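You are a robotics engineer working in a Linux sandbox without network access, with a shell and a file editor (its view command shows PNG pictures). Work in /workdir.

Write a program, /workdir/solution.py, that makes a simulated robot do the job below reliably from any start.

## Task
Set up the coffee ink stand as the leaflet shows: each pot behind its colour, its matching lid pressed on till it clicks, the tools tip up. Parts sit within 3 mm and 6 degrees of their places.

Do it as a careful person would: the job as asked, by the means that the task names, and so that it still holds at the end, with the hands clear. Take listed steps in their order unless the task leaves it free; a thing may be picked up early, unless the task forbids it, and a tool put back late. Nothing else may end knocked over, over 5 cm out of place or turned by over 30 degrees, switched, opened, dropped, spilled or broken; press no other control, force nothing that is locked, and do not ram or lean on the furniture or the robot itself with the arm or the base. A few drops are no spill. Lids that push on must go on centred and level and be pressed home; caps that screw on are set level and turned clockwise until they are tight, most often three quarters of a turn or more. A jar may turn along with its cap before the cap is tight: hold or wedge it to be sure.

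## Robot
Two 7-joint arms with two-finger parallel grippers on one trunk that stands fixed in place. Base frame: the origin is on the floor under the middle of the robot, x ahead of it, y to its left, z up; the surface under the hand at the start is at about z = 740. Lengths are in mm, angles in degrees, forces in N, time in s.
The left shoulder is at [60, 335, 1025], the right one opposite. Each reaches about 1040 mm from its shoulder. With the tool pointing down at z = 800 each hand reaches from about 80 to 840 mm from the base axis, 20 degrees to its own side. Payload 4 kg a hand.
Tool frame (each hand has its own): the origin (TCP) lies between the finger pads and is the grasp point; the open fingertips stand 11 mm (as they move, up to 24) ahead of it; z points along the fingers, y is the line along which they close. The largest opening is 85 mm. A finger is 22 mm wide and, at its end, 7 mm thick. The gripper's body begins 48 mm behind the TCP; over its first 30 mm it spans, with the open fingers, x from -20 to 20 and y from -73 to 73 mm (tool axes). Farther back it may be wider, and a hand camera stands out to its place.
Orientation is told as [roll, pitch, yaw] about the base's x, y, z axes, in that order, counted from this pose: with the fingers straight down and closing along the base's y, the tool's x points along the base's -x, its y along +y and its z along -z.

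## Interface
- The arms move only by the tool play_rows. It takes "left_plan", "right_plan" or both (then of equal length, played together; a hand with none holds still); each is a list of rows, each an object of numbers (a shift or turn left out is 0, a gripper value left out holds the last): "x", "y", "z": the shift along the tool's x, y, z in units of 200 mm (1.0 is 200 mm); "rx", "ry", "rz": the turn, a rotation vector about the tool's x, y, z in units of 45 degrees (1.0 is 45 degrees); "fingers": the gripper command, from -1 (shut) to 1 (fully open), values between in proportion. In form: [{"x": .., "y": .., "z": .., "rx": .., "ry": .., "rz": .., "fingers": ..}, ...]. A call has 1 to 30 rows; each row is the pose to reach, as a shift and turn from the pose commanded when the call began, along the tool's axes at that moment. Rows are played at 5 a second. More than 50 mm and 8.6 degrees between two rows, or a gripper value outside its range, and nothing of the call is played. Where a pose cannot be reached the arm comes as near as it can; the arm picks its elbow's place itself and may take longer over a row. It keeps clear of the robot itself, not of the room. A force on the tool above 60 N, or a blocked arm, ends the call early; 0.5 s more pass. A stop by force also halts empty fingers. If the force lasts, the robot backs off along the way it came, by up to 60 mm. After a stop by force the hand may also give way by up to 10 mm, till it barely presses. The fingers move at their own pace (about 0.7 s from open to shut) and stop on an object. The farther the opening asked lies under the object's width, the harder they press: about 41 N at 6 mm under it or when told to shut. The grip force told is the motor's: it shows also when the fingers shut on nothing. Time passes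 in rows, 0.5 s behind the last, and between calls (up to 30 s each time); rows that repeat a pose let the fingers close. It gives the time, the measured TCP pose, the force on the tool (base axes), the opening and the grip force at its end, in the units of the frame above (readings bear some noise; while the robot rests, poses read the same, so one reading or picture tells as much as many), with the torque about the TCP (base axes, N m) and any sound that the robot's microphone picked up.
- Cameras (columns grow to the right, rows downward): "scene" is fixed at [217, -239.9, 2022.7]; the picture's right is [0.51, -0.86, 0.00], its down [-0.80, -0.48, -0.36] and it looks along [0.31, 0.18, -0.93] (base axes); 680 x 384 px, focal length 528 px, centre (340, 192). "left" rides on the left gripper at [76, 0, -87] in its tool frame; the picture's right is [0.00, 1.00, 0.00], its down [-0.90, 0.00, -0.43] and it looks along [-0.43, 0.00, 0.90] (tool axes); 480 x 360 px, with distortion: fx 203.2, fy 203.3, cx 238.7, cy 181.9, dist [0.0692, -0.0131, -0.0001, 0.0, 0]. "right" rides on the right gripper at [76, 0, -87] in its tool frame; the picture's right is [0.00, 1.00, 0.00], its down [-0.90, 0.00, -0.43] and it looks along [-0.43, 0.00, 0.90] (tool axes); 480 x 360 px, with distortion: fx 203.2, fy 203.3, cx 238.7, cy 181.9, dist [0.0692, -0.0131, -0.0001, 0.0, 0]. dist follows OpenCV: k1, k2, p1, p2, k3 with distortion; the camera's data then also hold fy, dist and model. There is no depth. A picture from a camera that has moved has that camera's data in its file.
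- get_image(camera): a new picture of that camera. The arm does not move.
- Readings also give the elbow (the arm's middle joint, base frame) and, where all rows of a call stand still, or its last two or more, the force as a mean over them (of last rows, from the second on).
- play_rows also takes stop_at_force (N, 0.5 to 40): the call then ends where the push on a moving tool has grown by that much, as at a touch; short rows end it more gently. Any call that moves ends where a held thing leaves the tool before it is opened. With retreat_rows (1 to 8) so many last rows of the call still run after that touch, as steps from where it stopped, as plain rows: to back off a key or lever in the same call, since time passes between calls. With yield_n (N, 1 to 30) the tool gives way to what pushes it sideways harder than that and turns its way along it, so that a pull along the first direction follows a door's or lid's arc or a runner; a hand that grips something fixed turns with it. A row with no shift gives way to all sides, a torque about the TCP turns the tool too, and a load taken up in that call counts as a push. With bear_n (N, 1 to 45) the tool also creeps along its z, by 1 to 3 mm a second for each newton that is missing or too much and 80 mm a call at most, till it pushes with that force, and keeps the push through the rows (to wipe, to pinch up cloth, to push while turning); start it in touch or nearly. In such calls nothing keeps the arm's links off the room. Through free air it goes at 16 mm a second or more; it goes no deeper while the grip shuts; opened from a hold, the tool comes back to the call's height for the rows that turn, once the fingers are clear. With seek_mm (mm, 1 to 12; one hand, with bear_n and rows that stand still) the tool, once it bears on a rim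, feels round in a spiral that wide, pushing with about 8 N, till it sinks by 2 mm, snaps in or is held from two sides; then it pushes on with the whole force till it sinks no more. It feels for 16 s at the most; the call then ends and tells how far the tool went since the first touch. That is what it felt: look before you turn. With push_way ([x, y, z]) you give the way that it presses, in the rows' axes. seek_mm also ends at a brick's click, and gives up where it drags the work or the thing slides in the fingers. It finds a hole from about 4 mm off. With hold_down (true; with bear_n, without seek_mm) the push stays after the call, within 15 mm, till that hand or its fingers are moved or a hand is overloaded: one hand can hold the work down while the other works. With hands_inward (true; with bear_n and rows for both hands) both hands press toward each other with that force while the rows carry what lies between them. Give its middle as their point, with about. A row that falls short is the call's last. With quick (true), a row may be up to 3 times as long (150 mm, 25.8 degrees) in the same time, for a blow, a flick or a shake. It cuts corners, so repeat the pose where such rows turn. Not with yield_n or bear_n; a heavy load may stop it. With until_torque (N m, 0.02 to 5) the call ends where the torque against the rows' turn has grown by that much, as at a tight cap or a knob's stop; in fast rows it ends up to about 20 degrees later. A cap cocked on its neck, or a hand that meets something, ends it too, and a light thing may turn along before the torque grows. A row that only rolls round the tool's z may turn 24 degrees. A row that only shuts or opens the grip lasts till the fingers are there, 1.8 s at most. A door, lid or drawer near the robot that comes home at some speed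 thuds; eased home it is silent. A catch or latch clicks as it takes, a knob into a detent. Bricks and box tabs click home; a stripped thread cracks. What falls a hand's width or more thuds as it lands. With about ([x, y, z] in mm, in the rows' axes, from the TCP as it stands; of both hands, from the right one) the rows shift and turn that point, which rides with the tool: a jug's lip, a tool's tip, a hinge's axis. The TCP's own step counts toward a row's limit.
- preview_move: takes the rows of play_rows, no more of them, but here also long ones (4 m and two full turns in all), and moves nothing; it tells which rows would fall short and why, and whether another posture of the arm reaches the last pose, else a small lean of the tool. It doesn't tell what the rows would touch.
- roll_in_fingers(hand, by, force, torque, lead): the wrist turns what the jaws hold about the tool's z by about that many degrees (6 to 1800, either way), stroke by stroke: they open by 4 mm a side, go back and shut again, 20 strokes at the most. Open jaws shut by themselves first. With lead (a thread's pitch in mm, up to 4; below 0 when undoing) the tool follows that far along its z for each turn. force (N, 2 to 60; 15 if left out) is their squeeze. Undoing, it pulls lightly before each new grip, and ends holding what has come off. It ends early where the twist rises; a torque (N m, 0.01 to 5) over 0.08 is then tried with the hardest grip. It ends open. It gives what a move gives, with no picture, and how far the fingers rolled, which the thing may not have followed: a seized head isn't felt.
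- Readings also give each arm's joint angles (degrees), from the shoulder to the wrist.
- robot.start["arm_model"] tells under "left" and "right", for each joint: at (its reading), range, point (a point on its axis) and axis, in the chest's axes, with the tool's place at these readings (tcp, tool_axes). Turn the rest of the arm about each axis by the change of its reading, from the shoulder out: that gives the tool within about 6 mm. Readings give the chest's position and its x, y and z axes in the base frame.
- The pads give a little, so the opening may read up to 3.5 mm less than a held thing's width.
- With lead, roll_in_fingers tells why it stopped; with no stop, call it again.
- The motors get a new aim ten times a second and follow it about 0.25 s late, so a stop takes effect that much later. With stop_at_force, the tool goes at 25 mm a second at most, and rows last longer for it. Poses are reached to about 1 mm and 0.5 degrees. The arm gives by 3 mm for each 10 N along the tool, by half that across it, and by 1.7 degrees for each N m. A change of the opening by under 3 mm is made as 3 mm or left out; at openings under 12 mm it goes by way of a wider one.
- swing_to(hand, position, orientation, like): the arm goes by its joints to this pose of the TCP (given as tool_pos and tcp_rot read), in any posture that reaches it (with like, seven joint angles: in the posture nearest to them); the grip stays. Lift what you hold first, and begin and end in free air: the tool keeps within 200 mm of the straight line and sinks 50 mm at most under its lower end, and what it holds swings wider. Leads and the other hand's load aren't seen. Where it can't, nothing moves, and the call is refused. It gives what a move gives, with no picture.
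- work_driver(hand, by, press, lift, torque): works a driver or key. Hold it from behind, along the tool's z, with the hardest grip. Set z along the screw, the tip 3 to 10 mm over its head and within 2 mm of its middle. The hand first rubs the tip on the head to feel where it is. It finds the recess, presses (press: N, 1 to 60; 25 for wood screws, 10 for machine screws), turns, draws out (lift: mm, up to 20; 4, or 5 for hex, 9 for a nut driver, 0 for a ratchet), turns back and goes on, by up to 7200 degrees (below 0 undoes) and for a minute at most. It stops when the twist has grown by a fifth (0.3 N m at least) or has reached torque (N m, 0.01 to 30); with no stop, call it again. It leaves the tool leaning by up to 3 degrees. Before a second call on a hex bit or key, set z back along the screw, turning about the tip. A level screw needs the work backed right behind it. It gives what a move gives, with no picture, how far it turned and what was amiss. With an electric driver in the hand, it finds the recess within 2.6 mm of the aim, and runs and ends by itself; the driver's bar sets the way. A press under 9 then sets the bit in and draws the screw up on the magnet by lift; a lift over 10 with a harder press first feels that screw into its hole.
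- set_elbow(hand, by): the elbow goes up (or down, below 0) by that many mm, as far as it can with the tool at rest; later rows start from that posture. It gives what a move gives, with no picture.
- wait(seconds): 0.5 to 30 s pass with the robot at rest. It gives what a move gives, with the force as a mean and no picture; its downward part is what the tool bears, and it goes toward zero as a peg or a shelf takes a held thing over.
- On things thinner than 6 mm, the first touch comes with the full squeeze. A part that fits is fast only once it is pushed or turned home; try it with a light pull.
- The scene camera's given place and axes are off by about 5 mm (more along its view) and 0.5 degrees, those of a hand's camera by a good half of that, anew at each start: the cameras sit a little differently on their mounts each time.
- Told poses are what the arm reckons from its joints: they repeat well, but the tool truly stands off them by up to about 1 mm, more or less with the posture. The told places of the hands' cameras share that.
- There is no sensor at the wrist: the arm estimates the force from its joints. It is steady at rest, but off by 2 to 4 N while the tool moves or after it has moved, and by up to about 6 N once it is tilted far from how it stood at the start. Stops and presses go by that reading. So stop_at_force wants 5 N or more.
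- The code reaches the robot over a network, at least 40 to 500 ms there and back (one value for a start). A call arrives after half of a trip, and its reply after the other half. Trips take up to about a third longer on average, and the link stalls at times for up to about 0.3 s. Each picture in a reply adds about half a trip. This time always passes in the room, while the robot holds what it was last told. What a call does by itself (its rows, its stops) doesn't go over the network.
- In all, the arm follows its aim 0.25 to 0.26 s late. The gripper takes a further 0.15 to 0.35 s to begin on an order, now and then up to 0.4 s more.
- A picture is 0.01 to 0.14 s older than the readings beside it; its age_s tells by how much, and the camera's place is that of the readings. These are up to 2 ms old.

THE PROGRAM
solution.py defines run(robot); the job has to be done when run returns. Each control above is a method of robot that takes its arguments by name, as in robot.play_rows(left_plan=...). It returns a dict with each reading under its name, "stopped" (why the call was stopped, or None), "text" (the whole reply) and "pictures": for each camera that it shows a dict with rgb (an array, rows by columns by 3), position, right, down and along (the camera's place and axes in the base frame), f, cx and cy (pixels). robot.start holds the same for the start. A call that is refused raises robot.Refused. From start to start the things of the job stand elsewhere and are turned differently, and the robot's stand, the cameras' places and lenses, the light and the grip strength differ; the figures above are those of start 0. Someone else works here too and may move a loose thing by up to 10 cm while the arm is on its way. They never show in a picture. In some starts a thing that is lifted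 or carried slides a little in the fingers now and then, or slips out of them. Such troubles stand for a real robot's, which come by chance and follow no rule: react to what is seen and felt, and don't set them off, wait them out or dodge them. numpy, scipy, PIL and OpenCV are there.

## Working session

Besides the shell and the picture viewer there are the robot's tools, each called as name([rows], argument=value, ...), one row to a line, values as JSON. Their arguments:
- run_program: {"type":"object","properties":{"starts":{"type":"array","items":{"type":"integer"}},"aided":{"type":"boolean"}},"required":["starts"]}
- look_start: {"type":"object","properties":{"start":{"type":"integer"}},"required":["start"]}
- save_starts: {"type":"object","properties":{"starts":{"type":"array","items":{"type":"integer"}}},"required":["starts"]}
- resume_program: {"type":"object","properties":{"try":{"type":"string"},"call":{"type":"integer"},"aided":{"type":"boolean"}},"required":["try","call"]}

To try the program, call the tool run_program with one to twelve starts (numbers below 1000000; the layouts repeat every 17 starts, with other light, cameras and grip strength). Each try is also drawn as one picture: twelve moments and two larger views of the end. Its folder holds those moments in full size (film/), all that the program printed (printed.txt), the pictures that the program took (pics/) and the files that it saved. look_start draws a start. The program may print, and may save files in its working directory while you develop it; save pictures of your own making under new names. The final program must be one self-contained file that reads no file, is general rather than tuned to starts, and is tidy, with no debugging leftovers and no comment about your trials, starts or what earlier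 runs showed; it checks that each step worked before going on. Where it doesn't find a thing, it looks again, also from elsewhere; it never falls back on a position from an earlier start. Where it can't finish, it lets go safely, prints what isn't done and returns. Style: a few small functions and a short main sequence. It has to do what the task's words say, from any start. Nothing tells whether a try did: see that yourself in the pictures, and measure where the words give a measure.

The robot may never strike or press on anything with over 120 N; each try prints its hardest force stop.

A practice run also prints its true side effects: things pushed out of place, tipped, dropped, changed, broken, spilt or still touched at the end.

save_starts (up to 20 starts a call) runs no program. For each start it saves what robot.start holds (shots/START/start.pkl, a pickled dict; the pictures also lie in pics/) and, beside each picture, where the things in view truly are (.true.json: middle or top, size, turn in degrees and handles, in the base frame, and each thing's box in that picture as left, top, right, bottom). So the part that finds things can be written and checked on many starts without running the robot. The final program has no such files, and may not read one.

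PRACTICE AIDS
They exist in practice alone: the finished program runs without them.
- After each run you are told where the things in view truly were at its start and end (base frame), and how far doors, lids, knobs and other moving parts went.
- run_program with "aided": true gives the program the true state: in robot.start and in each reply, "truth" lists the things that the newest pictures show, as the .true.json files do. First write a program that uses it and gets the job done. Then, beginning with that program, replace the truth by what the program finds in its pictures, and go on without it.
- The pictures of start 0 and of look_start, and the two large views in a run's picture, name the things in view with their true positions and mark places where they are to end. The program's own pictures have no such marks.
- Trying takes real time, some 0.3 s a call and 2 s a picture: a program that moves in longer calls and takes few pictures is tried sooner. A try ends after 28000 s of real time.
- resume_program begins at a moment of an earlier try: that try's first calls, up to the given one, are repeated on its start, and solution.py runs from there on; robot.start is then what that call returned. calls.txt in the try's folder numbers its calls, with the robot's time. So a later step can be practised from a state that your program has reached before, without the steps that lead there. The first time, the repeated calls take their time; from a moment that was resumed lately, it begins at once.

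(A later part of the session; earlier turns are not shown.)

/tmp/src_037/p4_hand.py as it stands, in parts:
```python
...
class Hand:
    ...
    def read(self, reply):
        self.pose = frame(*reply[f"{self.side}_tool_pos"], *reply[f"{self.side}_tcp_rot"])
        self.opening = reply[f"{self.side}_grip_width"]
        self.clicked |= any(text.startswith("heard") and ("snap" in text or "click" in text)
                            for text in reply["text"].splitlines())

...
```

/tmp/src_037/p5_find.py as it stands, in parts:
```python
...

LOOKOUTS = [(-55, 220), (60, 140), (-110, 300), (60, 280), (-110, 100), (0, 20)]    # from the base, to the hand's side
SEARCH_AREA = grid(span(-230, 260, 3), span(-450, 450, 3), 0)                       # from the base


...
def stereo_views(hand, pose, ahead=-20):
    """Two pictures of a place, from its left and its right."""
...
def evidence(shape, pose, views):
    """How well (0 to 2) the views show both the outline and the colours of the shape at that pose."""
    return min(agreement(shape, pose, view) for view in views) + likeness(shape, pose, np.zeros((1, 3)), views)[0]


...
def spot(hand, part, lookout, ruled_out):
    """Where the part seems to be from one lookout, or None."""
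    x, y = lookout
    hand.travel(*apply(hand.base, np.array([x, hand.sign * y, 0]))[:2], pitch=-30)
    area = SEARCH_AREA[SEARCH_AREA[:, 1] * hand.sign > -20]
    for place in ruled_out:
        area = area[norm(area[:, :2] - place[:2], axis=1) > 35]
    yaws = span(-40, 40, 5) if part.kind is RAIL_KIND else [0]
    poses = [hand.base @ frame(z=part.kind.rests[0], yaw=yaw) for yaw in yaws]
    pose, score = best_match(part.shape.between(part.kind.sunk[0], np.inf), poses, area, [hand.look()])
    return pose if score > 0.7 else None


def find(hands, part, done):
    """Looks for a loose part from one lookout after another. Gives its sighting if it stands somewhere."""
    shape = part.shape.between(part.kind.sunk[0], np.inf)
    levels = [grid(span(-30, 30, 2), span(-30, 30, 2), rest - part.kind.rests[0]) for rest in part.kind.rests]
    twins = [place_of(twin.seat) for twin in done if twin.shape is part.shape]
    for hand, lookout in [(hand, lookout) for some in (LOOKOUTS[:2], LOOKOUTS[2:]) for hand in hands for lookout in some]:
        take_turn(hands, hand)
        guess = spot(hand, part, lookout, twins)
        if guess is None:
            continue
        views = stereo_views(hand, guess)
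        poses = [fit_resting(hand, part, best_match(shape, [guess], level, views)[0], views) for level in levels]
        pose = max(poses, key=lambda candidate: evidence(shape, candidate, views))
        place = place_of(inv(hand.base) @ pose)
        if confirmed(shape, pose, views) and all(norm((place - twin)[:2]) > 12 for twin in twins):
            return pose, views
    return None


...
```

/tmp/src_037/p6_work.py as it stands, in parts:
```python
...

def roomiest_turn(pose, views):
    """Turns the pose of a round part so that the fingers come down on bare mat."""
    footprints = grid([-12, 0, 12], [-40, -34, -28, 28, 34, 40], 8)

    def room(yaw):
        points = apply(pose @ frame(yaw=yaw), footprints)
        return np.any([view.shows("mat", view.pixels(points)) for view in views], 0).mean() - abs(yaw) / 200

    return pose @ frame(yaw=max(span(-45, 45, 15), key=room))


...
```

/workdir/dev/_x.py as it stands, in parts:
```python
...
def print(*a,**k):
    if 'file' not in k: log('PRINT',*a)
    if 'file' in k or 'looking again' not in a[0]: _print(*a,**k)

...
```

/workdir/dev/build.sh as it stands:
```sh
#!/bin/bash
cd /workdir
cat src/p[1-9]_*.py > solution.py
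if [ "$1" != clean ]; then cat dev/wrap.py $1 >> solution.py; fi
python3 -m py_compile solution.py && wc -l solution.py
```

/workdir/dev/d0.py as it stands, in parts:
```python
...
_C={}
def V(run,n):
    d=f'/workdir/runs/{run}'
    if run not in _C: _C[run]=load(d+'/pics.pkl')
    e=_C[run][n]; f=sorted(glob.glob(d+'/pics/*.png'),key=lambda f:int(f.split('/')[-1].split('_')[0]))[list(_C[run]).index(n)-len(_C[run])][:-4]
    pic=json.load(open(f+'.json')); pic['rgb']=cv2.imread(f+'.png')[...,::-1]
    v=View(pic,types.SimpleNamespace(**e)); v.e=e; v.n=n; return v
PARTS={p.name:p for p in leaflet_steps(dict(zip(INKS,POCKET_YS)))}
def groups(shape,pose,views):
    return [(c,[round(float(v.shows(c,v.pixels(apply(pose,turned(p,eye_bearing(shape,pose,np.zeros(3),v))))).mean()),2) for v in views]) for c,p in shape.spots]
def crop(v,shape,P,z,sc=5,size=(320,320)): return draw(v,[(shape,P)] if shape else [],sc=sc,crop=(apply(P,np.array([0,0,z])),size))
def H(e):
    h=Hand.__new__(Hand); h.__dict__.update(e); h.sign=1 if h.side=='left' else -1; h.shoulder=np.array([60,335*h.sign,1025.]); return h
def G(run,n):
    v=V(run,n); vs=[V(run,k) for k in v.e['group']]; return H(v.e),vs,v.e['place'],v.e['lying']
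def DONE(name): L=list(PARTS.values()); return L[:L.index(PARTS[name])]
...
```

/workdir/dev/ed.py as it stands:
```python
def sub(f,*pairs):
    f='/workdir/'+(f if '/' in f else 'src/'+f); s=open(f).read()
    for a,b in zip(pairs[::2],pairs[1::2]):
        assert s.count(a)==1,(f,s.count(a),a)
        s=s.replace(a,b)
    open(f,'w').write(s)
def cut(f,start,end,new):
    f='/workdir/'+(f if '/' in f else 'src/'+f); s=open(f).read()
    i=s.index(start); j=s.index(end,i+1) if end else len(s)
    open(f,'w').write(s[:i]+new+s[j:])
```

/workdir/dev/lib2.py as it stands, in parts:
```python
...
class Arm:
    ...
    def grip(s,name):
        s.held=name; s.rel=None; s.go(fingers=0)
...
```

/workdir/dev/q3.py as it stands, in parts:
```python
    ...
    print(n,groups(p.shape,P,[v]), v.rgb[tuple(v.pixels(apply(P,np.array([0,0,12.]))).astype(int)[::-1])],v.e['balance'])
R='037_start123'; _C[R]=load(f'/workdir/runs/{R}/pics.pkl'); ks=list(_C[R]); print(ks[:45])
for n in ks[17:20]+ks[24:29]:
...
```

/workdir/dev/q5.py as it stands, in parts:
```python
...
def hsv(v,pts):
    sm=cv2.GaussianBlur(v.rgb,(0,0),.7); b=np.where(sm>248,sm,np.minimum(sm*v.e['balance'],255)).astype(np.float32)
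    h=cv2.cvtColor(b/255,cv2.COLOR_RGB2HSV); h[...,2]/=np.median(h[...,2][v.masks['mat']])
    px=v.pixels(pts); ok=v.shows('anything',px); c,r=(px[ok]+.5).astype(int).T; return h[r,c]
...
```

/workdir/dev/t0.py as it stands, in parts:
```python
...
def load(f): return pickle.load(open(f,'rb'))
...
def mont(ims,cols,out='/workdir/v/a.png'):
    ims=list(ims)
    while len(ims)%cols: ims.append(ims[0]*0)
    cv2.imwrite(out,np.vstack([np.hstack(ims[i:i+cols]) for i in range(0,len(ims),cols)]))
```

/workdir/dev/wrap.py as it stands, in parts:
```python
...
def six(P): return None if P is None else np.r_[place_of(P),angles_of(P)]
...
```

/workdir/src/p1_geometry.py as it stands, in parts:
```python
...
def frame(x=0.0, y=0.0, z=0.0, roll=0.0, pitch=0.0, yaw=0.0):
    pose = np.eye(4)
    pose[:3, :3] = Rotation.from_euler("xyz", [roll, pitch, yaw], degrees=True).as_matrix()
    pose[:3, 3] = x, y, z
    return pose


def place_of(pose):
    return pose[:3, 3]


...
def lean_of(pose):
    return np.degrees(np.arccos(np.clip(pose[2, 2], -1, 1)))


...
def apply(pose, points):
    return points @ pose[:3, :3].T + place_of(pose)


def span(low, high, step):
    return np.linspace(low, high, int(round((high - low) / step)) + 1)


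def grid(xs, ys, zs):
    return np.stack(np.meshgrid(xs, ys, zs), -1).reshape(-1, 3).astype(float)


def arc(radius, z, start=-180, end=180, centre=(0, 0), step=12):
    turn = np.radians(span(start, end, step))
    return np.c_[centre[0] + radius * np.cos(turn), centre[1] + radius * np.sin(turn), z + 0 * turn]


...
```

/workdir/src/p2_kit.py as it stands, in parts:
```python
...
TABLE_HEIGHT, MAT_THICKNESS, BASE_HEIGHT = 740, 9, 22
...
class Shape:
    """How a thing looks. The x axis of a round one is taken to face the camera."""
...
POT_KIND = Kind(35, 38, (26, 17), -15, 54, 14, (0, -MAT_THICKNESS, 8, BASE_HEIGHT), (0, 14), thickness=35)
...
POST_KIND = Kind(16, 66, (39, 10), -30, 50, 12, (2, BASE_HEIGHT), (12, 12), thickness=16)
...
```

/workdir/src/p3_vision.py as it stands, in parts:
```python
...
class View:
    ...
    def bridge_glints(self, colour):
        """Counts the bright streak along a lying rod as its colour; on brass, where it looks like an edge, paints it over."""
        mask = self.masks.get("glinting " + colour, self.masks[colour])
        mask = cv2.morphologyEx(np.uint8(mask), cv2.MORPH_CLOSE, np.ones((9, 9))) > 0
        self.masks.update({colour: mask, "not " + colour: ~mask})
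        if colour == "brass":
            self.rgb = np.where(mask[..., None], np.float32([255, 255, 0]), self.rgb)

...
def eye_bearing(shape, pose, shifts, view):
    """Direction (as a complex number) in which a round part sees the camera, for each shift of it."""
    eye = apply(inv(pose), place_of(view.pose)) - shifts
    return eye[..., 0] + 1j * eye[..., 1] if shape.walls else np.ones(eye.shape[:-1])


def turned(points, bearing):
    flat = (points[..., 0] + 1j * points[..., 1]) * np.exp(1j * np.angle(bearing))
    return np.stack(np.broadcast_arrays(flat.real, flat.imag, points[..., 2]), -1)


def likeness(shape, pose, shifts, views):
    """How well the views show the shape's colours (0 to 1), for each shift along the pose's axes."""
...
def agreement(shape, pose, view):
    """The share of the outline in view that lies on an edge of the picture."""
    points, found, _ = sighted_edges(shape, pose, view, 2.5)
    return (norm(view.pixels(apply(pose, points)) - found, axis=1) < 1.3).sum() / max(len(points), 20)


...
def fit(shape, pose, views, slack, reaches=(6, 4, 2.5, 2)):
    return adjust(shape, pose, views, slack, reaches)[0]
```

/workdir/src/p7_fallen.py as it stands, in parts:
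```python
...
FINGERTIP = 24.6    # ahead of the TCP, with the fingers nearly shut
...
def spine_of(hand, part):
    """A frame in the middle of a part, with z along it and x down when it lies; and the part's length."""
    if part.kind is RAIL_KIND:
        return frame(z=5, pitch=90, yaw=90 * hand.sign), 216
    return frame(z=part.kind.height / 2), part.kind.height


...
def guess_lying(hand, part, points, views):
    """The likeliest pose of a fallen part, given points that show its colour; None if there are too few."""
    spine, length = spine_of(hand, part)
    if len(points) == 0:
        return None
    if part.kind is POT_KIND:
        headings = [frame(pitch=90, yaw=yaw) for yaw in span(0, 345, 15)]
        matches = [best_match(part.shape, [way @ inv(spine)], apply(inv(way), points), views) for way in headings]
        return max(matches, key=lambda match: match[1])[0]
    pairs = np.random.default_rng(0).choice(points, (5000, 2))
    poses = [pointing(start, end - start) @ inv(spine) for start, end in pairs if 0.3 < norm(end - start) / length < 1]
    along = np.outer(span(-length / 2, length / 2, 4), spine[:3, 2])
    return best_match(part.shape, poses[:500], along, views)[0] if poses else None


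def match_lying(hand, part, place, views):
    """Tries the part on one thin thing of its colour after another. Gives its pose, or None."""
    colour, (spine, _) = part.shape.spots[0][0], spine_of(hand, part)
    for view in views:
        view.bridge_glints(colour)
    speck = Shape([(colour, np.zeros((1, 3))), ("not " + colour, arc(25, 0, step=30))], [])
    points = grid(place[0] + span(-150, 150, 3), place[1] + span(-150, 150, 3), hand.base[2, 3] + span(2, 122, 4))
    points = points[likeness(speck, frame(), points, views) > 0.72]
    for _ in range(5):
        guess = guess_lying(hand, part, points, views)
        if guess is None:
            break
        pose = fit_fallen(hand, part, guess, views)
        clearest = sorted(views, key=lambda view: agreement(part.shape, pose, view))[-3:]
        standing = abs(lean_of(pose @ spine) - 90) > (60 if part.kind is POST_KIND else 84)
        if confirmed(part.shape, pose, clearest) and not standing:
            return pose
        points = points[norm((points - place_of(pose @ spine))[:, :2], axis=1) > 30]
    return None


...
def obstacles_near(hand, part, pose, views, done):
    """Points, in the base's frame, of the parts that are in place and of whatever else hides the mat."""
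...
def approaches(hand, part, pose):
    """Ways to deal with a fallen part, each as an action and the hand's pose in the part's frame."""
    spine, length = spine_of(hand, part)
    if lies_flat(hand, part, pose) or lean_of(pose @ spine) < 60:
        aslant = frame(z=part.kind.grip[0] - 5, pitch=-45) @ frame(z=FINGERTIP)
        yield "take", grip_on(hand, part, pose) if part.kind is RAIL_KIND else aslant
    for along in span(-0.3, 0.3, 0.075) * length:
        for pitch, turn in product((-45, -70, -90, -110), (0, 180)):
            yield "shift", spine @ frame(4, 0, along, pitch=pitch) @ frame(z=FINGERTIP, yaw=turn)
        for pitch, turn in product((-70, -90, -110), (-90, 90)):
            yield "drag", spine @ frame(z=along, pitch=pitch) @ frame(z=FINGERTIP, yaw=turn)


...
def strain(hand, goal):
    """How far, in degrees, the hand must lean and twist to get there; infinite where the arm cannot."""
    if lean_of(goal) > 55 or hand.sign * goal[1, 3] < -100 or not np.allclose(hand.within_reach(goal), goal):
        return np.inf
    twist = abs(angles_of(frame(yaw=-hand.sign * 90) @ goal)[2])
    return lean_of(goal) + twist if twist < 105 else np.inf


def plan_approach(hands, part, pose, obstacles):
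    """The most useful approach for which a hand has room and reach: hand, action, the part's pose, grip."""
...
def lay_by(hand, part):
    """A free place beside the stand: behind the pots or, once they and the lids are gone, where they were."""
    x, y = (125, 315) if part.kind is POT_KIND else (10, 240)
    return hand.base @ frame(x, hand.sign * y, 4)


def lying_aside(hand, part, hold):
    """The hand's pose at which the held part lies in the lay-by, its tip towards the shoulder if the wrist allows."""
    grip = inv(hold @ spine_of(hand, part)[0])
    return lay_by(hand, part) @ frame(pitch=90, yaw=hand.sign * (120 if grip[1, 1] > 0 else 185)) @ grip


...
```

run_program(starts=[1,2,3,4], aided=true)

```text
start 1: the program ran to its end; ended at 1488 s after 906 calls; force stops 0; side effects: none; picture: runs/040_start1/film.png
truly, at the start (base frame, mm): pale coffee ink pot middle [615.0, 270.0, 768.0], turned -90.0 degrees; light coffee ink pot middle [549.0, 190.0, 768.0], turned 165.0 degrees; strong coffee ink pot middle [535.0, 270.0, 768.0], turned -90.0 degrees; dark coffee ink pot middle [630.0, 209.0, 768.0], turned -56.0 degrees; rail post middle [695.0, 180.0, 784.0], turned -90.0 degrees; rail post middle [695.0, 120.0, 784.0], turned -90.0 degrees; tool rail middle [760.0, 150.0, 762.0], turned -90.0 degrees; inking fork middle [695.0, -190.0, 825.0], turned -90.0 degrees; wash brush middle [695.0, -120.0, 828.0], turned -90.0 degrees; dip pen middle [695.0, -60.0, 826.0], turned -90.0 degrees; pot lid middle [535.0, -270.0, 755.0], turned -90.0 degrees; pot lid middle [615.0, -270.0, 755.0], turned -90.0 degrees; pot lid middle [615.0, -190.0, 755.0], turned -90.0 degrees; pot lid middle [535.0, -190.0, 755.0], turned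 -90.0 degrees; ink stand base middle [565.0, 0.0, 760.0], turned -90.0 degrees; ink stand project board middle [635.0, 0.0, 764.0], turned -90.0 degrees
truly, at the end (base frame, mm): pale coffee ink pot middle [615.0, 270.0, 768.0], turned -90.0 degrees; light coffee ink pot middle [549.0, 190.0, 768.0], turned 165.0 degrees; strong coffee ink pot middle [535.0, 270.0, 768.0], turned -90.0 degrees; dark coffee ink pot middle [576.0, -80.0, 790.0], turned -58.0 degrees; rail post middle [695.0, 180.0, 784.0], turned -90.0 degrees; rail post middle [695.0, 120.0, 784.0], turned -90.0 degrees; tool rail middle [760.0, 150.0, 762.0], turned -90.0 degrees; inking fork middle [695.0, -190.0, 825.0], turned -90.0 degrees; wash brush middle [695.0, -120.0, 828.0], turned -90.0 degrees; dip pen middle [695.0, -60.0, 826.0], turned -90.0 degrees; pot lid middle [535.0, -270.0, 755.0], turned -90.0 degrees; pot lid middle [615.0, -270.0, 755.0], turned -90.0 degrees; pot lid middle [615.0, -190.0, 755.0], turned -90.0 degrees; pot lid middle [535.0, -190.0, 755.0], turned -90.0 degrees; yellow t-shirt middle [669.0, -533.0, 774.0], its own corners (two of the hem, then the upper outer ends) [[738.0, -533.0, 742.0], [681.0, -533.0, 741.0], [641.0, -439.0, 741.0], [728.0, -615.0, 745.0]], the middle of its top edge [578.0, -527.0, 741.0], 21% lying open; ink stand base middle [565.0, 0.0, 760.0], turned -90.0 degrees
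Stopped: the black pot could not be put in its place.
Not in place: black pot, red pot, orange pot, yellow pot, black lid, red lid, orange lid, yellow lid.

start 2: the program ran to its end; ended at 1475 s after 1047 calls; force stops 0; side effects: none; picture: runs/040_start2/film.png
truly, at the start (base frame, mm): pale coffee ink pot middle [615.0, 270.0, 768.0], turned -90.0 degrees; light coffee ink pot middle [516.0, 187.0, 768.0], turned -164.0 degrees; strong coffee ink pot middle [535.0, 270.0, 768.0], turned -90.0 degrees; dark coffee ink pot middle [615.0, 190.0, 768.0], turned -90.0 degrees; rail post middle [695.0, 180.0, 784.0], turned -90.0 degrees; rail post middle [695.0, 120.0, 784.0], turned -90.0 degrees; tool rail middle [760.0, 150.0, 762.0], turned -90.0 degrees; inking fork middle [695.0, -190.0, 825.0], turned -90.0 degrees; wash brush middle [695.0, -120.0, 828.0], turned -90.0 degrees; dip pen middle [695.0, -60.0, 826.0], turned -90.0 degrees; pot lid middle [535.0, -270.0, 755.0], turned -90.0 degrees; pot lid middle [615.0, -270.0, 755.0], turned -90.0 degrees; pot lid middle [611.0, -206.0, 755.0], turned -171.0 degrees; pot lid middle [535.0, -190.0, 755.0], turned -90.0 degrees; ink stand base middle [565.0, 0.0, 760.0], turned -90.0 degrees; ink stand project board middle [635.0, 0.0, 764.0], turned -90.0 degrees
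truly, at the end (base frame, mm): pale coffee ink pot middle [541.0, 82.0, 776.0], turned 102.0 degrees; light coffee ink pot middle [542.0, 27.0, 776.0], turned -166.0 degrees; strong coffee ink pot middle [541.0, -28.0, 776.0], turned -90.0 degrees; dark coffee ink pot middle [541.0, -83.0, 776.0], turned -90.0 degrees; rail post middle [695.0, 180.0, 784.0], turned -90.0 degrees; rail post middle [695.0, 120.0, 784.0], turned -90.0 degrees; tool rail middle [760.0, 150.0, 762.0], turned -90.0 degrees; inking fork middle [695.0, -190.0, 825.0], turned -90.0 degrees; wash brush middle [695.0, -120.0, 828.0], turned -90.0 degrees; dip pen middle [695.0, -60.0, 826.0], turned -90.0 degrees; pot lid middle [535.0, -270.0, 755.0], turned -90.0 degrees; pot lid middle [615.0, -270.0, 755.0], turned -90.0 degrees; pot lid middle [611.0, -206.0, 755.0], turned -171.0 degrees; pot lid middle [585.0, -193.0, 762.0], turned -92.0 degrees; yellow t-shirt middle [669.0, -533.0, 774.0], its own corners (two of the hem, then the upper outer ends) [[738.0, -533.0, 742.0], [681.0, -533.0, 741.0], [640.0, -439.0, 741.0], [728.0, -615.0, 745.0]], the middle of its top edge [578.0, -528.0, 741.0], 21% lying open; ink stand base middle [565.0, 0.0, 760.0], turned -90.0 degrees
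Stopped: the black lid could not be put in its place.
Not in place: black lid, red lid, orange lid, yellow lid.

start 3: the program ran to its end; ended at 862 s after 626 calls; force stops 0; side effects: none; picture: runs/040_start3/film.png
truly, at the start (base frame, mm): pale coffee ink pot middle [615.0, 120.0, 768.0], turned -90.0 degrees; light coffee ink pot middle [516.0, 54.0, 768.0], turned 113.0 degrees; strong coffee ink pot middle [535.0, 120.0, 768.0], turned -90.0 degrees; dark coffee ink pot middle [610.0, 54.0, 768.0], turned -118.0 degrees; rail post middle [695.0, 30.0, 784.0], turned -90.0 degrees; rail post middle [695.0, -30.0, 784.0], turned -90.0 degrees; tool rail middle [760.0, 0.0, 762.0], turned -90.0 degrees; inking fork middle [695.0, -340.0, 825.0], turned -90.0 degrees; wash brush middle [695.0, -270.0, 828.0], turned -90.0 degrees; dip pen middle [695.0, -210.0, 826.0], turned -90.0 degrees; pot lid middle [535.0, -420.0, 755.0], turned -90.0 degrees; pot lid middle [615.0, -420.0, 755.0], turned -90.0 degrees; pot lid middle [615.0, -340.0, 755.0], turned -90.0 degrees; pot lid middle [535.0, -340.0, 755.0], turned -90.0 degrees; ink stand base middle [565.0, -150.0, 760.0], turned -90.0 degrees; ink stand project board middle [635.0, -150.0, 764.0], turned -90.0 degrees
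truly, at the end (base frame, mm): pale coffee ink pot middle [541.0, -68.0, 776.0], turned -90.0 degrees; light coffee ink pot middle [541.0, -123.0, 776.0], turned 120.0 degrees; strong coffee ink pot middle [542.0, -178.0, 776.0], turned -90.0 degrees; dark coffee ink pot middle [542.0, -233.0, 776.0], turned -117.0 degrees; rail post middle [695.0, 30.0, 784.0], turned -90.0 degrees; rail post middle [695.0, -30.0, 784.0], turned -90.0 degrees; tool rail middle [760.0, 0.0, 762.0], turned -90.0 degrees; inking fork middle [695.0, -340.0, 825.0], turned -90.0 degrees; wash brush middle [695.0, -270.0, 828.0], turned -90.0 degrees; dip pen middle [695.0, -210.0, 826.0], turned -90.0 degrees; pot lid middle [535.0, -420.0, 755.0], turned -90.0 degrees; pot lid middle [615.0, -420.0, 755.0], turned -90.0 degrees; pot lid middle [581.0, -293.0, 755.0], turned -90.0 degrees; pot lid middle [542.0, -233.0, 794.0], turned -90.0 degrees; yellow t-shirt middle [669.0, -683.0, 774.0], its own corners (two of the hem, then the upper outer ends) [[738.0, -683.0, 742.0], [681.0, -683.0, 741.0], [641.0, -589.0, 741.0], [728.0, -765.0, 745.0]], the middle of its top edge [578.0, -677.0, 741.0], 21% lying open; ink stand base middle [565.0, -150.0, 760.0], turned -90.0 degrees
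Stopped: the red lid could not be put in its place.
Not in place: red lid, orange lid, yellow lid.

start 4: the program ran to its end; ended at 1917 s after 1111 calls; force stops 0; side effects: none; picture: runs/040_start4/film.png
truly, at the start (base frame, mm): pale coffee ink pot middle [615.0, 270.0, 768.0], turned -90.0 degrees; light coffee ink pot middle [535.0, 190.0, 768.0], turned -90.0 degrees; strong coffee ink pot middle [535.0, 270.0, 768.0], turned -90.0 degrees; dark coffee ink pot middle [615.0, 190.0, 768.0], turned -90.0 degrees; rail post middle [695.0, 180.0, 784.0], turned -90.0 degrees; rail post middle [695.0, 120.0, 784.0], turned -90.0 degrees; tool rail middle [760.0, 150.0, 762.0], turned -90.0 degrees; inking fork middle [695.0, -190.0, 825.0], turned -90.0 degrees; wash brush middle [695.0, -120.0, 828.0], turned -90.0 degrees; dip pen middle [695.0, -60.0, 826.0], turned -90.0 degrees; pot lid middle [535.0, -270.0, 755.0], turned -90.0 degrees; pot lid middle [598.0, -263.0, 755.0], turned -87.0 degrees; pot lid middle [615.0, -190.0, 755.0], turned -90.0 degrees; pot lid middle [515.0, -177.0, 755.0], turned 127.0 degrees; ink stand base middle [565.0, 0.0, 760.0], turned -90.0 degrees; ink stand project board middle [635.0, 0.0, 764.0], turned -90.0 degrees
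truly, at the end (base frame, mm): pale coffee ink pot middle [615.0, 270.0, 768.0], turned -90.0 degrees; light coffee ink pot middle [535.0, 190.0, 768.0], turned -90.0 degrees; strong coffee ink pot middle [587.0, 179.0, 768.0], turned 75.0 degrees; dark coffee ink pot middle [541.0, -83.0, 776.0], turned -90.0 degrees; rail post middle [695.0, 180.0, 784.0], turned -90.0 degrees; rail post middle [695.0, 120.0, 784.0], turned -90.0 degrees; tool rail middle [760.0, 150.0, 762.0], turned -90.0 degrees; inking fork middle [695.0, -190.0, 825.0], turned -90.0 degrees; wash brush middle [695.0, -120.0, 828.0], turned -90.0 degrees; dip pen middle [695.0, -60.0, 826.0], turned -90.0 degrees; pot lid middle [535.0, -270.0, 755.0], turned -90.0 degrees; pot lid middle [598.0, -263.0, 755.0], turned -87.0 degrees; pot lid middle [615.0, -190.0, 755.0], turned -90.0 degrees; pot lid middle [515.0, -177.0, 755.0], turned 127.0 degrees; yellow t-shirt middle [669.0, -533.0, 774.0], its own corners (two of the hem, then the upper outer ends) [[738.0, -533.0, 742.0], [681.0, -533.0, 741.0], [641.0, -439.0, 741.0], [728.0, -615.0, 745.0]], the middle of its top edge [578.0, -527.0, 741.0], 21% lying open; ink stand base middle [565.0, 0.0, 760.0], turned -90.0 degrees
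Stopped: the red pot could not be put in its place.
Not in place: red pot, orange pot, yellow pot, black lid, red lid, orange lid, yellow lid.
```

```bash
cd /workdir; for x in "1:black pot" "2:black lid" "3:red lid" "4:red pot"; do n=${x%%:*}; echo "--- $n"; sed -n "/== ${x#*:}/,\$p" runs/040_start$n/log.txt | sed -n '/DROP/,$p' | grep -v "hold\|score 0.0 \|on purpose\|SEAT.*None\|match.* 0\.[0-6][0-9]*$" | sed 's/  */ /g' | cut -c1-140 | head -17; grep PRINT runs/040_start$n/log.txt | cut -d' ' -f4- | sort | uniq -c | sort -rn | head -3; done
```

```text
--- 1
[60 71s] DROP at [ 5.5 -82.2 96.9]
[104 123s] match [599.9 -78.8 748. -0.1] 0.7
[106 125s] match [587.9 -84.8 748. -0.1] 0.72
[122 146s] lying right 114 no truth
[135 173s] lying left 127 no truth
[148 201s] lying right 140 no truth
[161 226s] lying left 153 no truth
[174 250s] lying right 166 no truth
[187 271s] lying left 179 no truth
[200 294s] lying right 192 no truth
[213 319s] lying left 205 no truth
[213 319s] PRINT black pot: the black pot was not found; looking again
[239 355s] lying left 231 no truth
[252 383s] lying right 244 no truth
[265 409s] lying left 257 no truth
[278 434s] lying right 270 no truth
[291 458s] lying left 283 no truth
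      6 black pot: the black pot was not found; looking again
      1 black pot: dropped on purpose; looking again
      1 Stopped: the black pot could not be put in its place.
--- 2
[705 1058s] DROP at [ 12.7 -189.9 87.3]
[736 1100s] match [ 592.1 -190.1 747.7 -0.2] 0.9
[740 1103s] confirm False [738, 740] score 0.5 [ 592.3 -196.3 738.6] [0.67, 1.0]
[744 1108s] match [ 589.1 -196.1 747.6 -0.2] 0.88
[748 1112s] confirm False [746, 748] score 0.56 [ 585.6 -192.2 753.1] [0.9, 0.67]
[750 1114s] match [ 586.1 -200.6 747.6 -0.2] 0.97
[754 1118s] confirm False [752, 754] score 0.55 [ 588.4 -192.6 747.6] [0.76, 0.78]
[763 1129s] PRINT black lid: the black lid was not found; looking again
[798 1175s] match [ 592.2 -187.1 747.7 -0.2] 0.92
[802 1179s] confirm False [800, 802] score 0.61 [ 585.8 -192.2 752.2] [0.88, 0.67]
[806 1184s] match [ 589.1 -194.6 747.6 -0.2] 0.91
[810 1188s] confirm False [808, 810] score 0.62 [ 585.4 -191.9 752.8] [0.78, 0.57]
[812 1190s] match [ 587.1 -198.6 747.6 -0.2] 0.98
[816 1194s] confirm False [814, 816] score 0.66 [ 582.8 -193. 757.6] [0.92, 0.76]
[816 1194s] PRINT black lid: the black lid was not found; looking again
[842 1228s] match [ 592.1 -188.6 747.7 -0.2] 0.91
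[846 1232s] confirm False [844, 846] score 0.57 [ 585.6 -192.4 752.8] [0.88, 0.65]
      6 black lid: the black lid was not found; looking again
      1 yellow pot: the yellow pot was not found; looking again
      1 yellow pot: the left arm fell short (out of reach); looking again
--- 3
[454 619s] DROP at [ 12.8 -175.3 88.4]
[475 648s] match [ 584.2 -293.8 749.3 -0.3] 1.0
[479 652s] confirm True [477, 479] score 0.99 [ 582.6 -293.1 749.3] [1.0, 0.96]
[484 661s] PRINT red lid: something is in the right hand's way; looking again
[500 683s] match [ 584.7 -292.8 749.3 -0.3] 1.0
[504 687s] confirm True [502, 504] score 0.98 [ 582.6 -293.2 749.3] [1.0, 0.96]
[509 696s] PRINT red lid: something is in the right hand's way; looking again
[525 718s] match [ 582.7 -292.3 749.3 -0.3] 1.0
[529 722s] confirm True [527, 529] score 0.98 [ 582.7 -293. 749.3] [1.0, 0.96]
[534 731s] PRINT red lid: something is in the right hand's way; looking again
[550 753s] match [ 582.7 -293.8 749.3 -0.3] 1.0
[554 757s] confirm True [552, 554] score 0.98 [ 582.7 -293.2 749.3] [1.0, 0.96]
[559 766s] PRINT red lid: something is in the right hand's way; looking again
[575 788s] match [ 584.2 -293.8 749.3 -0.3] 1.0
[579 792s] confirm True [577, 579] score 0.98 [ 582.8 -293. 749.3] [1.0, 0.96]
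[586 804s] PRINT red lid: something is in the right hand's way; looking again
[602 826s] match [ 584.2 -293.8 749.3 -0.3] 1.0
      6 red lid: something is in the right hand's way; looking again
      1 yellow pot: dropped on purpose; looking again
      1 red pot: dropped on purpose; looking again
--- 4
[281 445s] DROP at [ 11.7 117.9 96.6]
[339 528s] lying right 331 true [ 21.5 179.7 18.9] tilt 180 yaw 75.0
[352 556s] lying left 344 true [ 21.4 179.5 18.1] tilt 180 yaw 75.0
[365 582s] lying right 357 true [ 21.5 179.7 18.9] tilt 180 yaw 75.0
[378 607s] lying left 370 true [ 21.4 179.5 18.1] tilt 180 yaw 75.0
[391 630s] lying right 383 true [ 21.5 179.7 18.9] tilt 180 yaw 75.0
[404 652s] lying left 396 true [ 21.4 179.5 18.1] tilt 180 yaw 75.0
[417 676s] lying right 409 true [ 21.5 179.7 18.9] tilt 180 yaw 75.0
[430 701s] lying left 422 true [ 21.4 179.5 18.1] tilt 180 yaw 75.0
[430 701s] PRINT red pot: the red pot was not found; looking again
[456 742s] lying left 448 true [ 21.4 179.5 18.1] tilt 180 yaw 75.0
[469 769s] lying right 461 true [ 21.5 179.7 18.9] tilt 180 yaw 75.0
[482 796s] lying left 474 true [ 21.4 179.5 18.1] tilt 180 yaw 75.0
[495 820s] lying right 487 true [ 21.5 179.7 18.9] tilt 180 yaw 75.0
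[508 844s] lying left 500 true [ 21.4 179.5 18.1] tilt 180 yaw 75.0
[521 867s] lying right 513 true [ 21.5 179.7 18.9] tilt 180 yaw 75.0
[534 891s] lying left 526 true [ 21.4 179.5 18.1] tilt 180 yaw 75.0
      6 red pot: the red pot was not found; looking again
      1 red pot: dropped on purpose; looking again
      1 black pot: the black pot was not found; looking again
```

```bash
cd /workdir/dev; cat > q7.py <<'E'
exec(open('d0.py').read())
ims=[]
for n,c in ((1,(576,-80,790)),(2,(585,-193,762)),(3,(581,-293,755)),(4,(587,179,768))):
    R=f'040_start{n}'; _C[R]=d=load(f'/workdir/runs/{R}/pics.pkl'); ks=list(d)[-70:]
    ks=sorted(ks,key=lambda k:norm(place_of(d[k]['pose'])-c+(30,0,0)))
    t=min(d[ks[0]]['truth'],key=lambda t:norm(np.subtract(t['centre'],c))); print(n,t['name'],t['tilt'],ks[0])
    for k in ks[0],ks[6]: ims.append(crop(V(R,k),None,frame(*c),0,4,(480,400)))
mont(ims,4)
E
python3 q7.py
```

```text
1 dark coffee ink pot 0 897
2 pot lid 23 950
3 pot lid 0 447
4 strong coffee ink pot 180 1038
```

View /workdir/v/a.png

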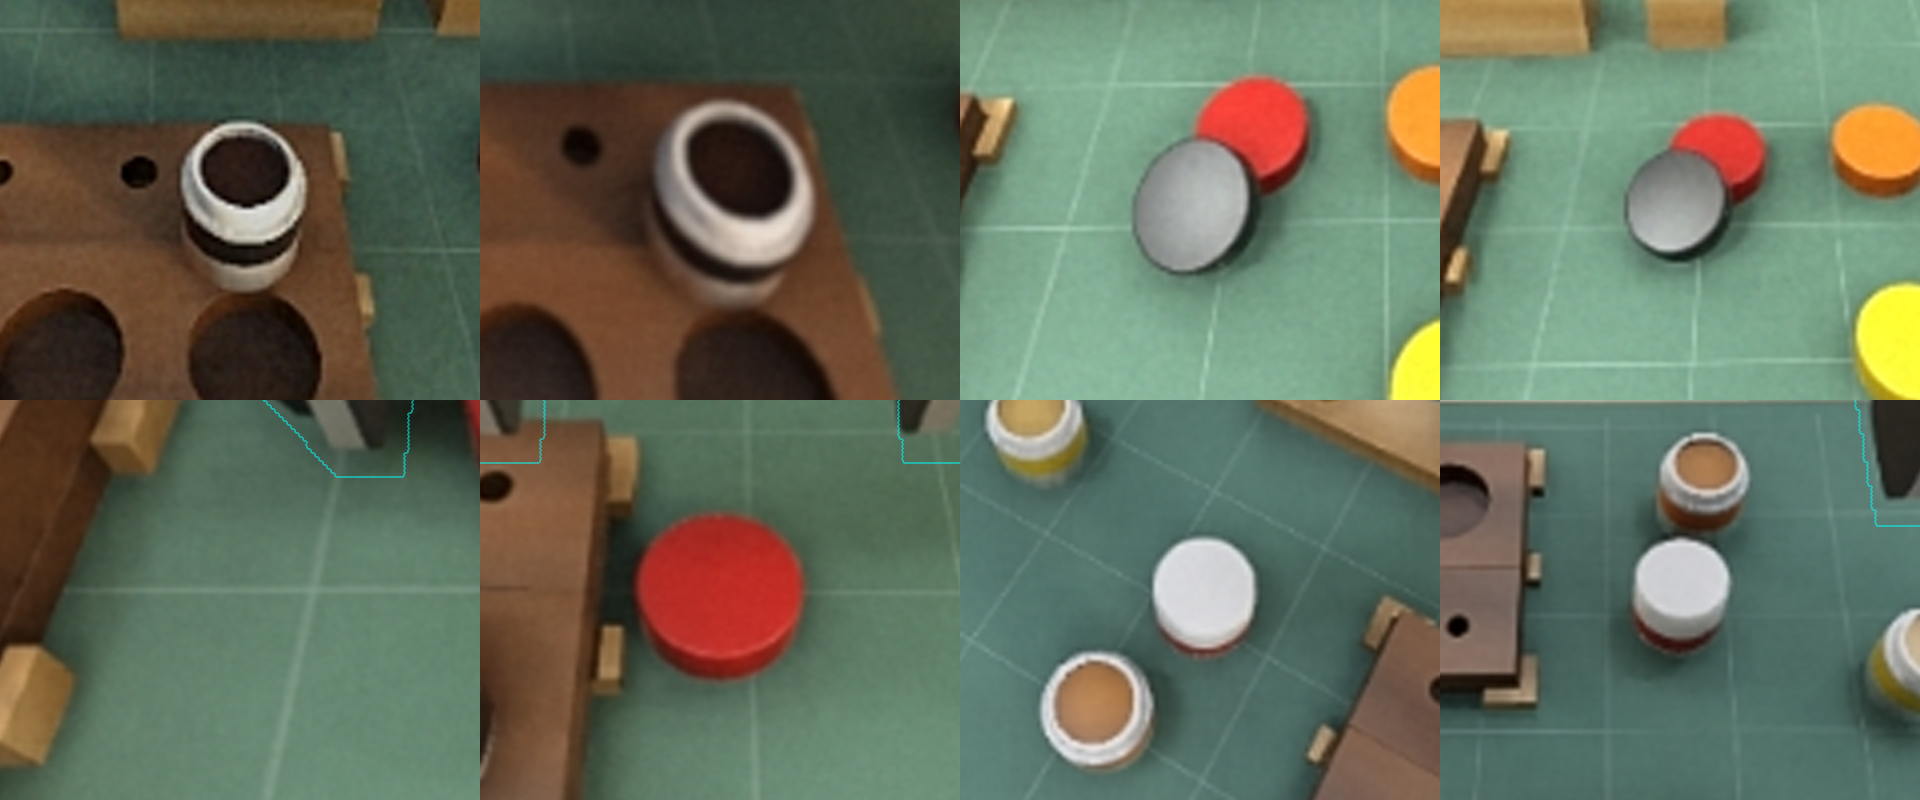

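```bash
cd /workdir; awk -F'[][ ]' '$2>=60 && $2<=112' runs/040_start1/log.txt | cut -c1-120 | head -24; cd dev; cat > q8.py <<'E'
exec(open('d0.py').read())
R='040_start1'; _C[R]=d=load(f'/workdir/runs/{R}/pics.pkl'); p=PARTS['black pot']
P=frame(576,-80,771)
for k in [k for k in d if 66<k<112]:
    v=V(R,k); Q=fit(p.shape,P,[v],[2,2,0,0,0,0]); print(k,v.e['side'],groups(p.shape,Q,[v]),round(agreement(p.shape,Q,v),2))
E
python3 q8.py
```

```text
[60 71s]   DROP at [  5.5 -82.2  96.9]
[65 78s] PRINT black pot: dropped on purpose; looking again
[75 90s]   confirm False [73, 75] score 0.0 [539.7 -82.3 754.7] [0.56, 0.58]
[79 94s]   confirm False [77, 79] score 0.0 [539.4 -82.2 755. ] [0.59, 0.67]
[79 94s]   SEAT black pot None False true-this [34.9  2.7 15.1] tilt 0
[81 96s]   match [340.1 -13.7 747.6   0.2] 0.0
[83 98s]   match [340.1 -13.7 747.6   0.2] 0.0
[86 103s]   match [ 340.2 -445.1  747.2   -0.1] 0.0
[88 105s]   match [ 340.2 -445.1  747.2   -0.1] 0.0
[91 109s]   match [340.1 -13.7 747.6   0.2] 0.0
[93 111s]   match [340.1 -13.7 747.6   0.2] 0.0
[95 113s]   match [340.1 -13.7 747.6   0.2] 0.0
[97 115s]   match [340.1 -13.7 747.6   0.2] 0.0
[100 119s]   match [603.  -57.8 748.1  -0.1] 0.64
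[102 121s]   match [ 340.2 -445.1  747.2   -0.1] 0.0
[104 123s]   match [599.9 -78.8 748.   -0.1] 0.7
[106 125s]   match [587.9 -84.8 748.   -0.1] 0.72
[110 128s]   confirm False [108, 110] score 0.0 [ 567.5 -110.2  765.4] [0.41, 0.3]
69 left [('black', [1.0]), ('white', [1.0]), ('not white', [1.0])] 0.95
71 left [('black', [0.7]), ('white', [1.0]), ('not white', [1.0])] 0.95
73 left [('black', [0.8]), ('white', [1.0]), ('not white', [1.0])] 0.94
75 left [('black', [0.9]), ('white', [1.0]), ('not white', [1.0])] 0.92
77 left [('black', [0.9]), ('white', [1.0]), ('not white', [1.0])] 0.96
79 left [('black', [1.0]), ('white', [1.0]), ('not white', [1.0])] 0.91
81 left [('black', [0.3]), ('white', [0.05]), ('not white', [0.0])] 0.75
83 left [('black', [0.0]), ('white', [0.0]), ('not white', [0.0])] 0.0
86 right [('black', [0.3]), ('white', [1.0]), ('not white', [1.0])] 0.92
88 right [('black', [0.0]), ('white', [0.45]), ('not white', [0.57])] 0.64
91 left [('black', [0.0]), ('white', [0.0]), ('not white', [0.0])] 0.0
93 left [('black', [0.0]), ('white', [0.0]), ('not white', [0.0])] 0.0
95 left [('black', [1.0]), ('white', [1.0]), ('not white', [1.0])] 0.99
97 left [('black', [1.0]), ('white', [1.0]), ('not white', [1.0])] 0.92
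100 right [('black', [0.3]), ('white', [1.0]), ('not white', [0.71])] 0.94
102 right [('black', [0.0]), ('white', [0.0]), ('not white', [0.0])] 0.0
104 right [('black', [0.2]), ('white', [1.0]), ('not white', [1.0])] 0.95
106 right [('black', [0.3]), ('white', [1.0]), ('not white', [1.0])] 0.91
108 right [('black', [0.1]), ('white', [1.0]), ('not white', [1.0])] 0.87
110 right [('black', [0.2]), ('white', [1.0]), ('not white', [1.0])] 0.92
```

```bash
cd /workdir/dev; cat > q9.py <<'E'
exec(open('d0.py').read())
exec(open('q5.py').read().split('D={}')[0].split('import re')[1])
R='040_start1'; p=PARTS['black pot']; P=frame(576,-80,771)
for k in (75,108,110):
    v=V(R,k); Q=fit(p.shape,P,[v],[2,2,0,0,0,0]); b=eye_bearing(p.shape,Q,np.zeros(3),v); print(k,v.e['balance']); print(hsv(v,apply(Q,turned(p.shape.spots[0][1],b))).T)
E
python3 q9.py
```

```text
75 [0.99 0.99 1.02]
[[27.28 39.41 27.91 25.74 29.25 33.59 29.74 22.69 33.57 34.78]
 [ 0.54  0.43  0.4   0.42  0.43  0.45  0.34  0.33  0.35  0.42]
 [ 0.3   0.28  0.32  0.4   0.36  0.3   0.31  0.35  0.41  0.4 ]]
108 [0.98 1.01 1.01]
[[20.34 25.63 29.54 23.67 26.62 27.25 31.33 31.05 26.03 29.89]
 [ 0.53  0.42  0.44  0.37  0.38  0.3   0.22  0.24  0.28  0.23]
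 [ 0.47  0.36  0.45  0.53  0.61  0.73  0.98  0.86  0.72  1.05]]
110 [0.98 1.01 1.01]
[[20.84 19.41 23.2  25.48 26.45 20.74 21.84 20.95 25.87 29.89]
 [ 0.56  0.57  0.51  0.38  0.41  0.41  0.33  0.36  0.29  0.33]
 [ 0.37  0.35  0.32  0.38  0.49  0.45  0.54  0.41  0.53  0.68]]
```

```bash
cd /workdir; python3 - <<'E'
exec(open('dev/ed.py').read())
sub('p5_find.py','''SEARCH_AREA = grid(span(-230, 260, 3), span(-450, 450, 3), 0)                       # from the base
''','''SEARCH_AREA = np.vstack([grid(span(-230, 260, 3), span(-18, 450, 3), 0),
                         grid(span(-54, 54, 3), span(-114, 114, 3), BASE_HEIGHT)])
''','''LOOKOUTS = [(-55, 220), (60, 140), (-110, 300), (60, 280), (-110, 100), (0, 20)]    # from the base, to the hand's side
''','''# Places are counted from the base, with y towards the hand's own side.
LOOKOUTS = [(-55, 220), (60, 140), (-110, 300), (60, 280), (-110, 100), (-30, 20)]
''',
'area = SEARCH_AREA[SEARCH_AREA[:, 1] * hand.sign > -20]','area = SEARCH_AREA * (1, hand.sign, 1)',
'''    levels = [grid(span(-30, 30, 2), span(-30, 30, 2), rest - part.kind.rests[0]) for rest in part.kind.rests]
''','',
'''        views = stereo_views(hand, guess)
''','''        views, height = stereo_views(hand, guess), (inv(hand.base) @ guess)[2, 3]
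        levels = [grid(span(-30, 30, 2), span(-30, 30, 2), rest - height) for rest in part.kind.rests]
''')
sub('p6_work.py','def roomiest_turn(pose, views):','def roomiest_turn(hand, pose, views):','roomiest_turn(pose, views)\n','roomiest_turn(hand, pose, views)\n',
'- abs(yaw) / 200','- np.sqrt(abs(yaw)) / 50','max(span(-45, 45, 15), key=room)','max(hand.sign * span(-45, 120, 15), key=room)')
sub('p7_fallen.py','for yaw in span(0, 345, 15)]','for yaw in span(0, 345, 15)] + [frame(pitch=180)]',
'''        standing = abs(lean_of(pose @ spine) - 90) > (60 if part.kind is POST_KIND else 84)
''','''        standing = abs(lean_of(pose) - 90) > 60 if part.kind is POST_KIND else lean_of(pose @ spine) < 6
''','product((-45, -70, -90, -110), (0, 180))','product((-45, -70, -90, -110, -135), (0, 180))',
'''    return lay_by(hand, part) @ frame(pitch=90, yaw=hand.sign * (120 if grip[1, 1] > 0 else 185)) @ grip
''','''    goals = [lay_by(hand, part) @ frame(pitch=90, yaw=hand.sign * heading) @ grip for heading in (120, 185, 0, 300)]
    return min(goals, key=lambda goal: strain(hand, goal) == np.inf)
''')
E
cd dev; cat > q10.py <<'E'
exec(open('d0.py').read())
for by in (-150,-50,50):
  for side in ('left','right'):
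    h=H(dict(side=side,base=frame(565,by,749)))
    for nm in ('black pot','pen'):
        p=PARTS[nm]; out=[]
        for pitch,turn in product((-45,-70,-90,-110,-135),(0,180)):
            g=spine_of(h,p)[0]@frame(4,0,0,pitch=pitch)@frame(z=FINGERTIP,yaw=turn); G_=lying_aside(h,p,inv(g)); P=G_@inv(g)
            out.append(f"{h.sign*np.degrees(np.arctan2(P[1,2],P[0,2])).round()%360:4.0f}{'!' if strain(h,G_)==np.inf else ' '}")
        print(by,side[0],nm[-3:],*out)
R='040_start4'; V(R,370); p=PARTS['red pot']; f=replace(p,shape=p.flank)
for n in (344,370):
    h,vs,pl,_=G(R,n); P=match_lying(h,f,pl,vs); print(n,None if P is None else (place_of(P@frame(z=19)),lean_of(P),evidence(f.shape,P,vs)))
    if P is not None:
        ob=obstacles_near(h,p,P,vs,DONE('red pot')); r=plan_approach([h],p,P,ob); print(r[1],six(inv(h.base)@r[2]@r[3]))
E
python3 q10.py
```

```text
-150 l pot  120   185   120   185   120   185     0     0     0     0 
-150 l pen  120   185   120   185   120   185   120   185     0     0 
-150 r pot  120   185   120   185   120   185   120     0     0     0 
-150 r pen  120   185   120   185   120   185   120   185   120     0 
-50 l pot  120   185   120   185   120   185   120     0     0     0 
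-50 l pen  120   185   120   185   120   185   120   185     0     0 
-50 r pot  120   185   120   185   120   185   120     0     0     0 
-50 r pen  120   185   120   185   120   185   120   185   120     0 
50 l pot  120   185   120   185   120   185   120     0     0     0 
50 l pen  120   185   120   185   120   185   120   185   120     0 
50 r pot  120   185   120   185   120   185   120     0     0     0 
50 r pen  120   185   120   185   120   185   120   185     0     0 
344 None
370 None
```

```bash
cd /workdir/dev; cat > q11.py <<'E'
exec(open('d0.py').read())
R='040_start4'; p=PARTS['red pot']; f=replace(p,shape=p.flank)
h,vs,pl,_=G(R,370); P=fit(f.shape,frame(587,179,787,pitch=180),vs,[2,2,2,0,0,0]); print(six(P),groups(f.shape,P,vs),[agreement(f.shape,P,v) for v in vs])
for v in vs: v.bridge_glints('red')
speck = Shape([('red', np.zeros((1, 3))), ("not red", arc(25, 0, step=30))], [])
pts=grid(587+span(-30,30,3),179+span(-30,30,3),749+span(2,50,4)); s=likeness(speck,frame(),pts,vs); print(s.max(),(s>.72).sum())
mont([crop(v,f.shape,P,19,6,(380,380)) for v in vs],5)
E
python3 q11.py
```

```text
[587.4  177.52 786.97 180.     0.   180.  ] [('red', [0.6, 0.0, 0.0, 0.53, 0.0]), ('white', [0.75, 0.8, 0.75, 0.75, 1.0]), ('not white', [1.0, 0.75, 0.75, 1.0, 0.75])] [np.float64(0.9615384615384616), np.float64(0.8205128205128205), np.float64(0.8846153846153846), np.float64(0.9743589743589743), np.float64(0.7948717948717948)]
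0.6324555320336759 0
```

View /workdir/v/a.png

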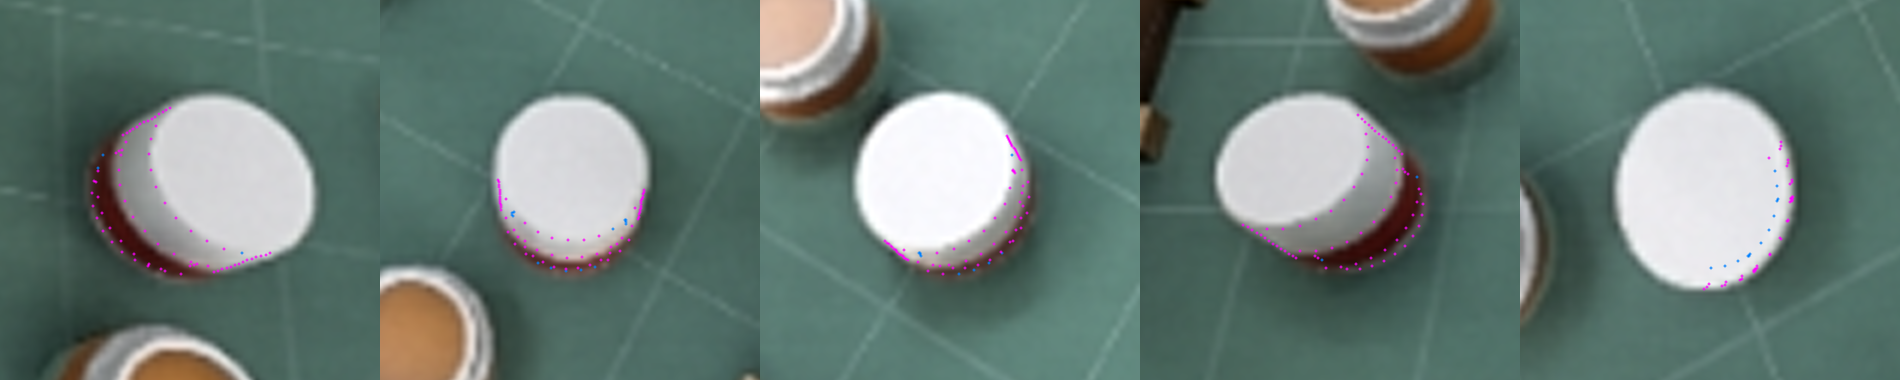

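```bash
cd /workdir; python3 - <<'E'
exec(open('dev/ed.py').read())
sub('p7_fallen.py','for yaw in span(0, 345, 15)] + [frame(pitch=180)]','for yaw in span(0, 345, 15)]',
'''        standing = abs(lean_of(pose) - 90) > 60 if part.kind is POST_KIND else lean_of(pose @ spine) < 6
''','''        standing = abs(lean_of(pose @ spine) - 90) > (60 if part.kind in (POT_KIND, POST_KIND) else 84)
''','product((-45, -70, -90, -110, -135), (0, 180))','product((-45, -70, -90, -110), (0, 180))',
'''    goals = [lay_by(hand, part) @ frame(pitch=90, yaw=hand.sign * heading) @ grip for heading in (120, 185, 0, 300)]
''','''    goals = [lay_by(hand, part) @ frame(pitch=90, yaw=hand.sign * heading) @ grip for heading in (120, 185, 0)]
''')
E
dev/build.sh dev/_x.py
```

```text
1335 solution.py
```

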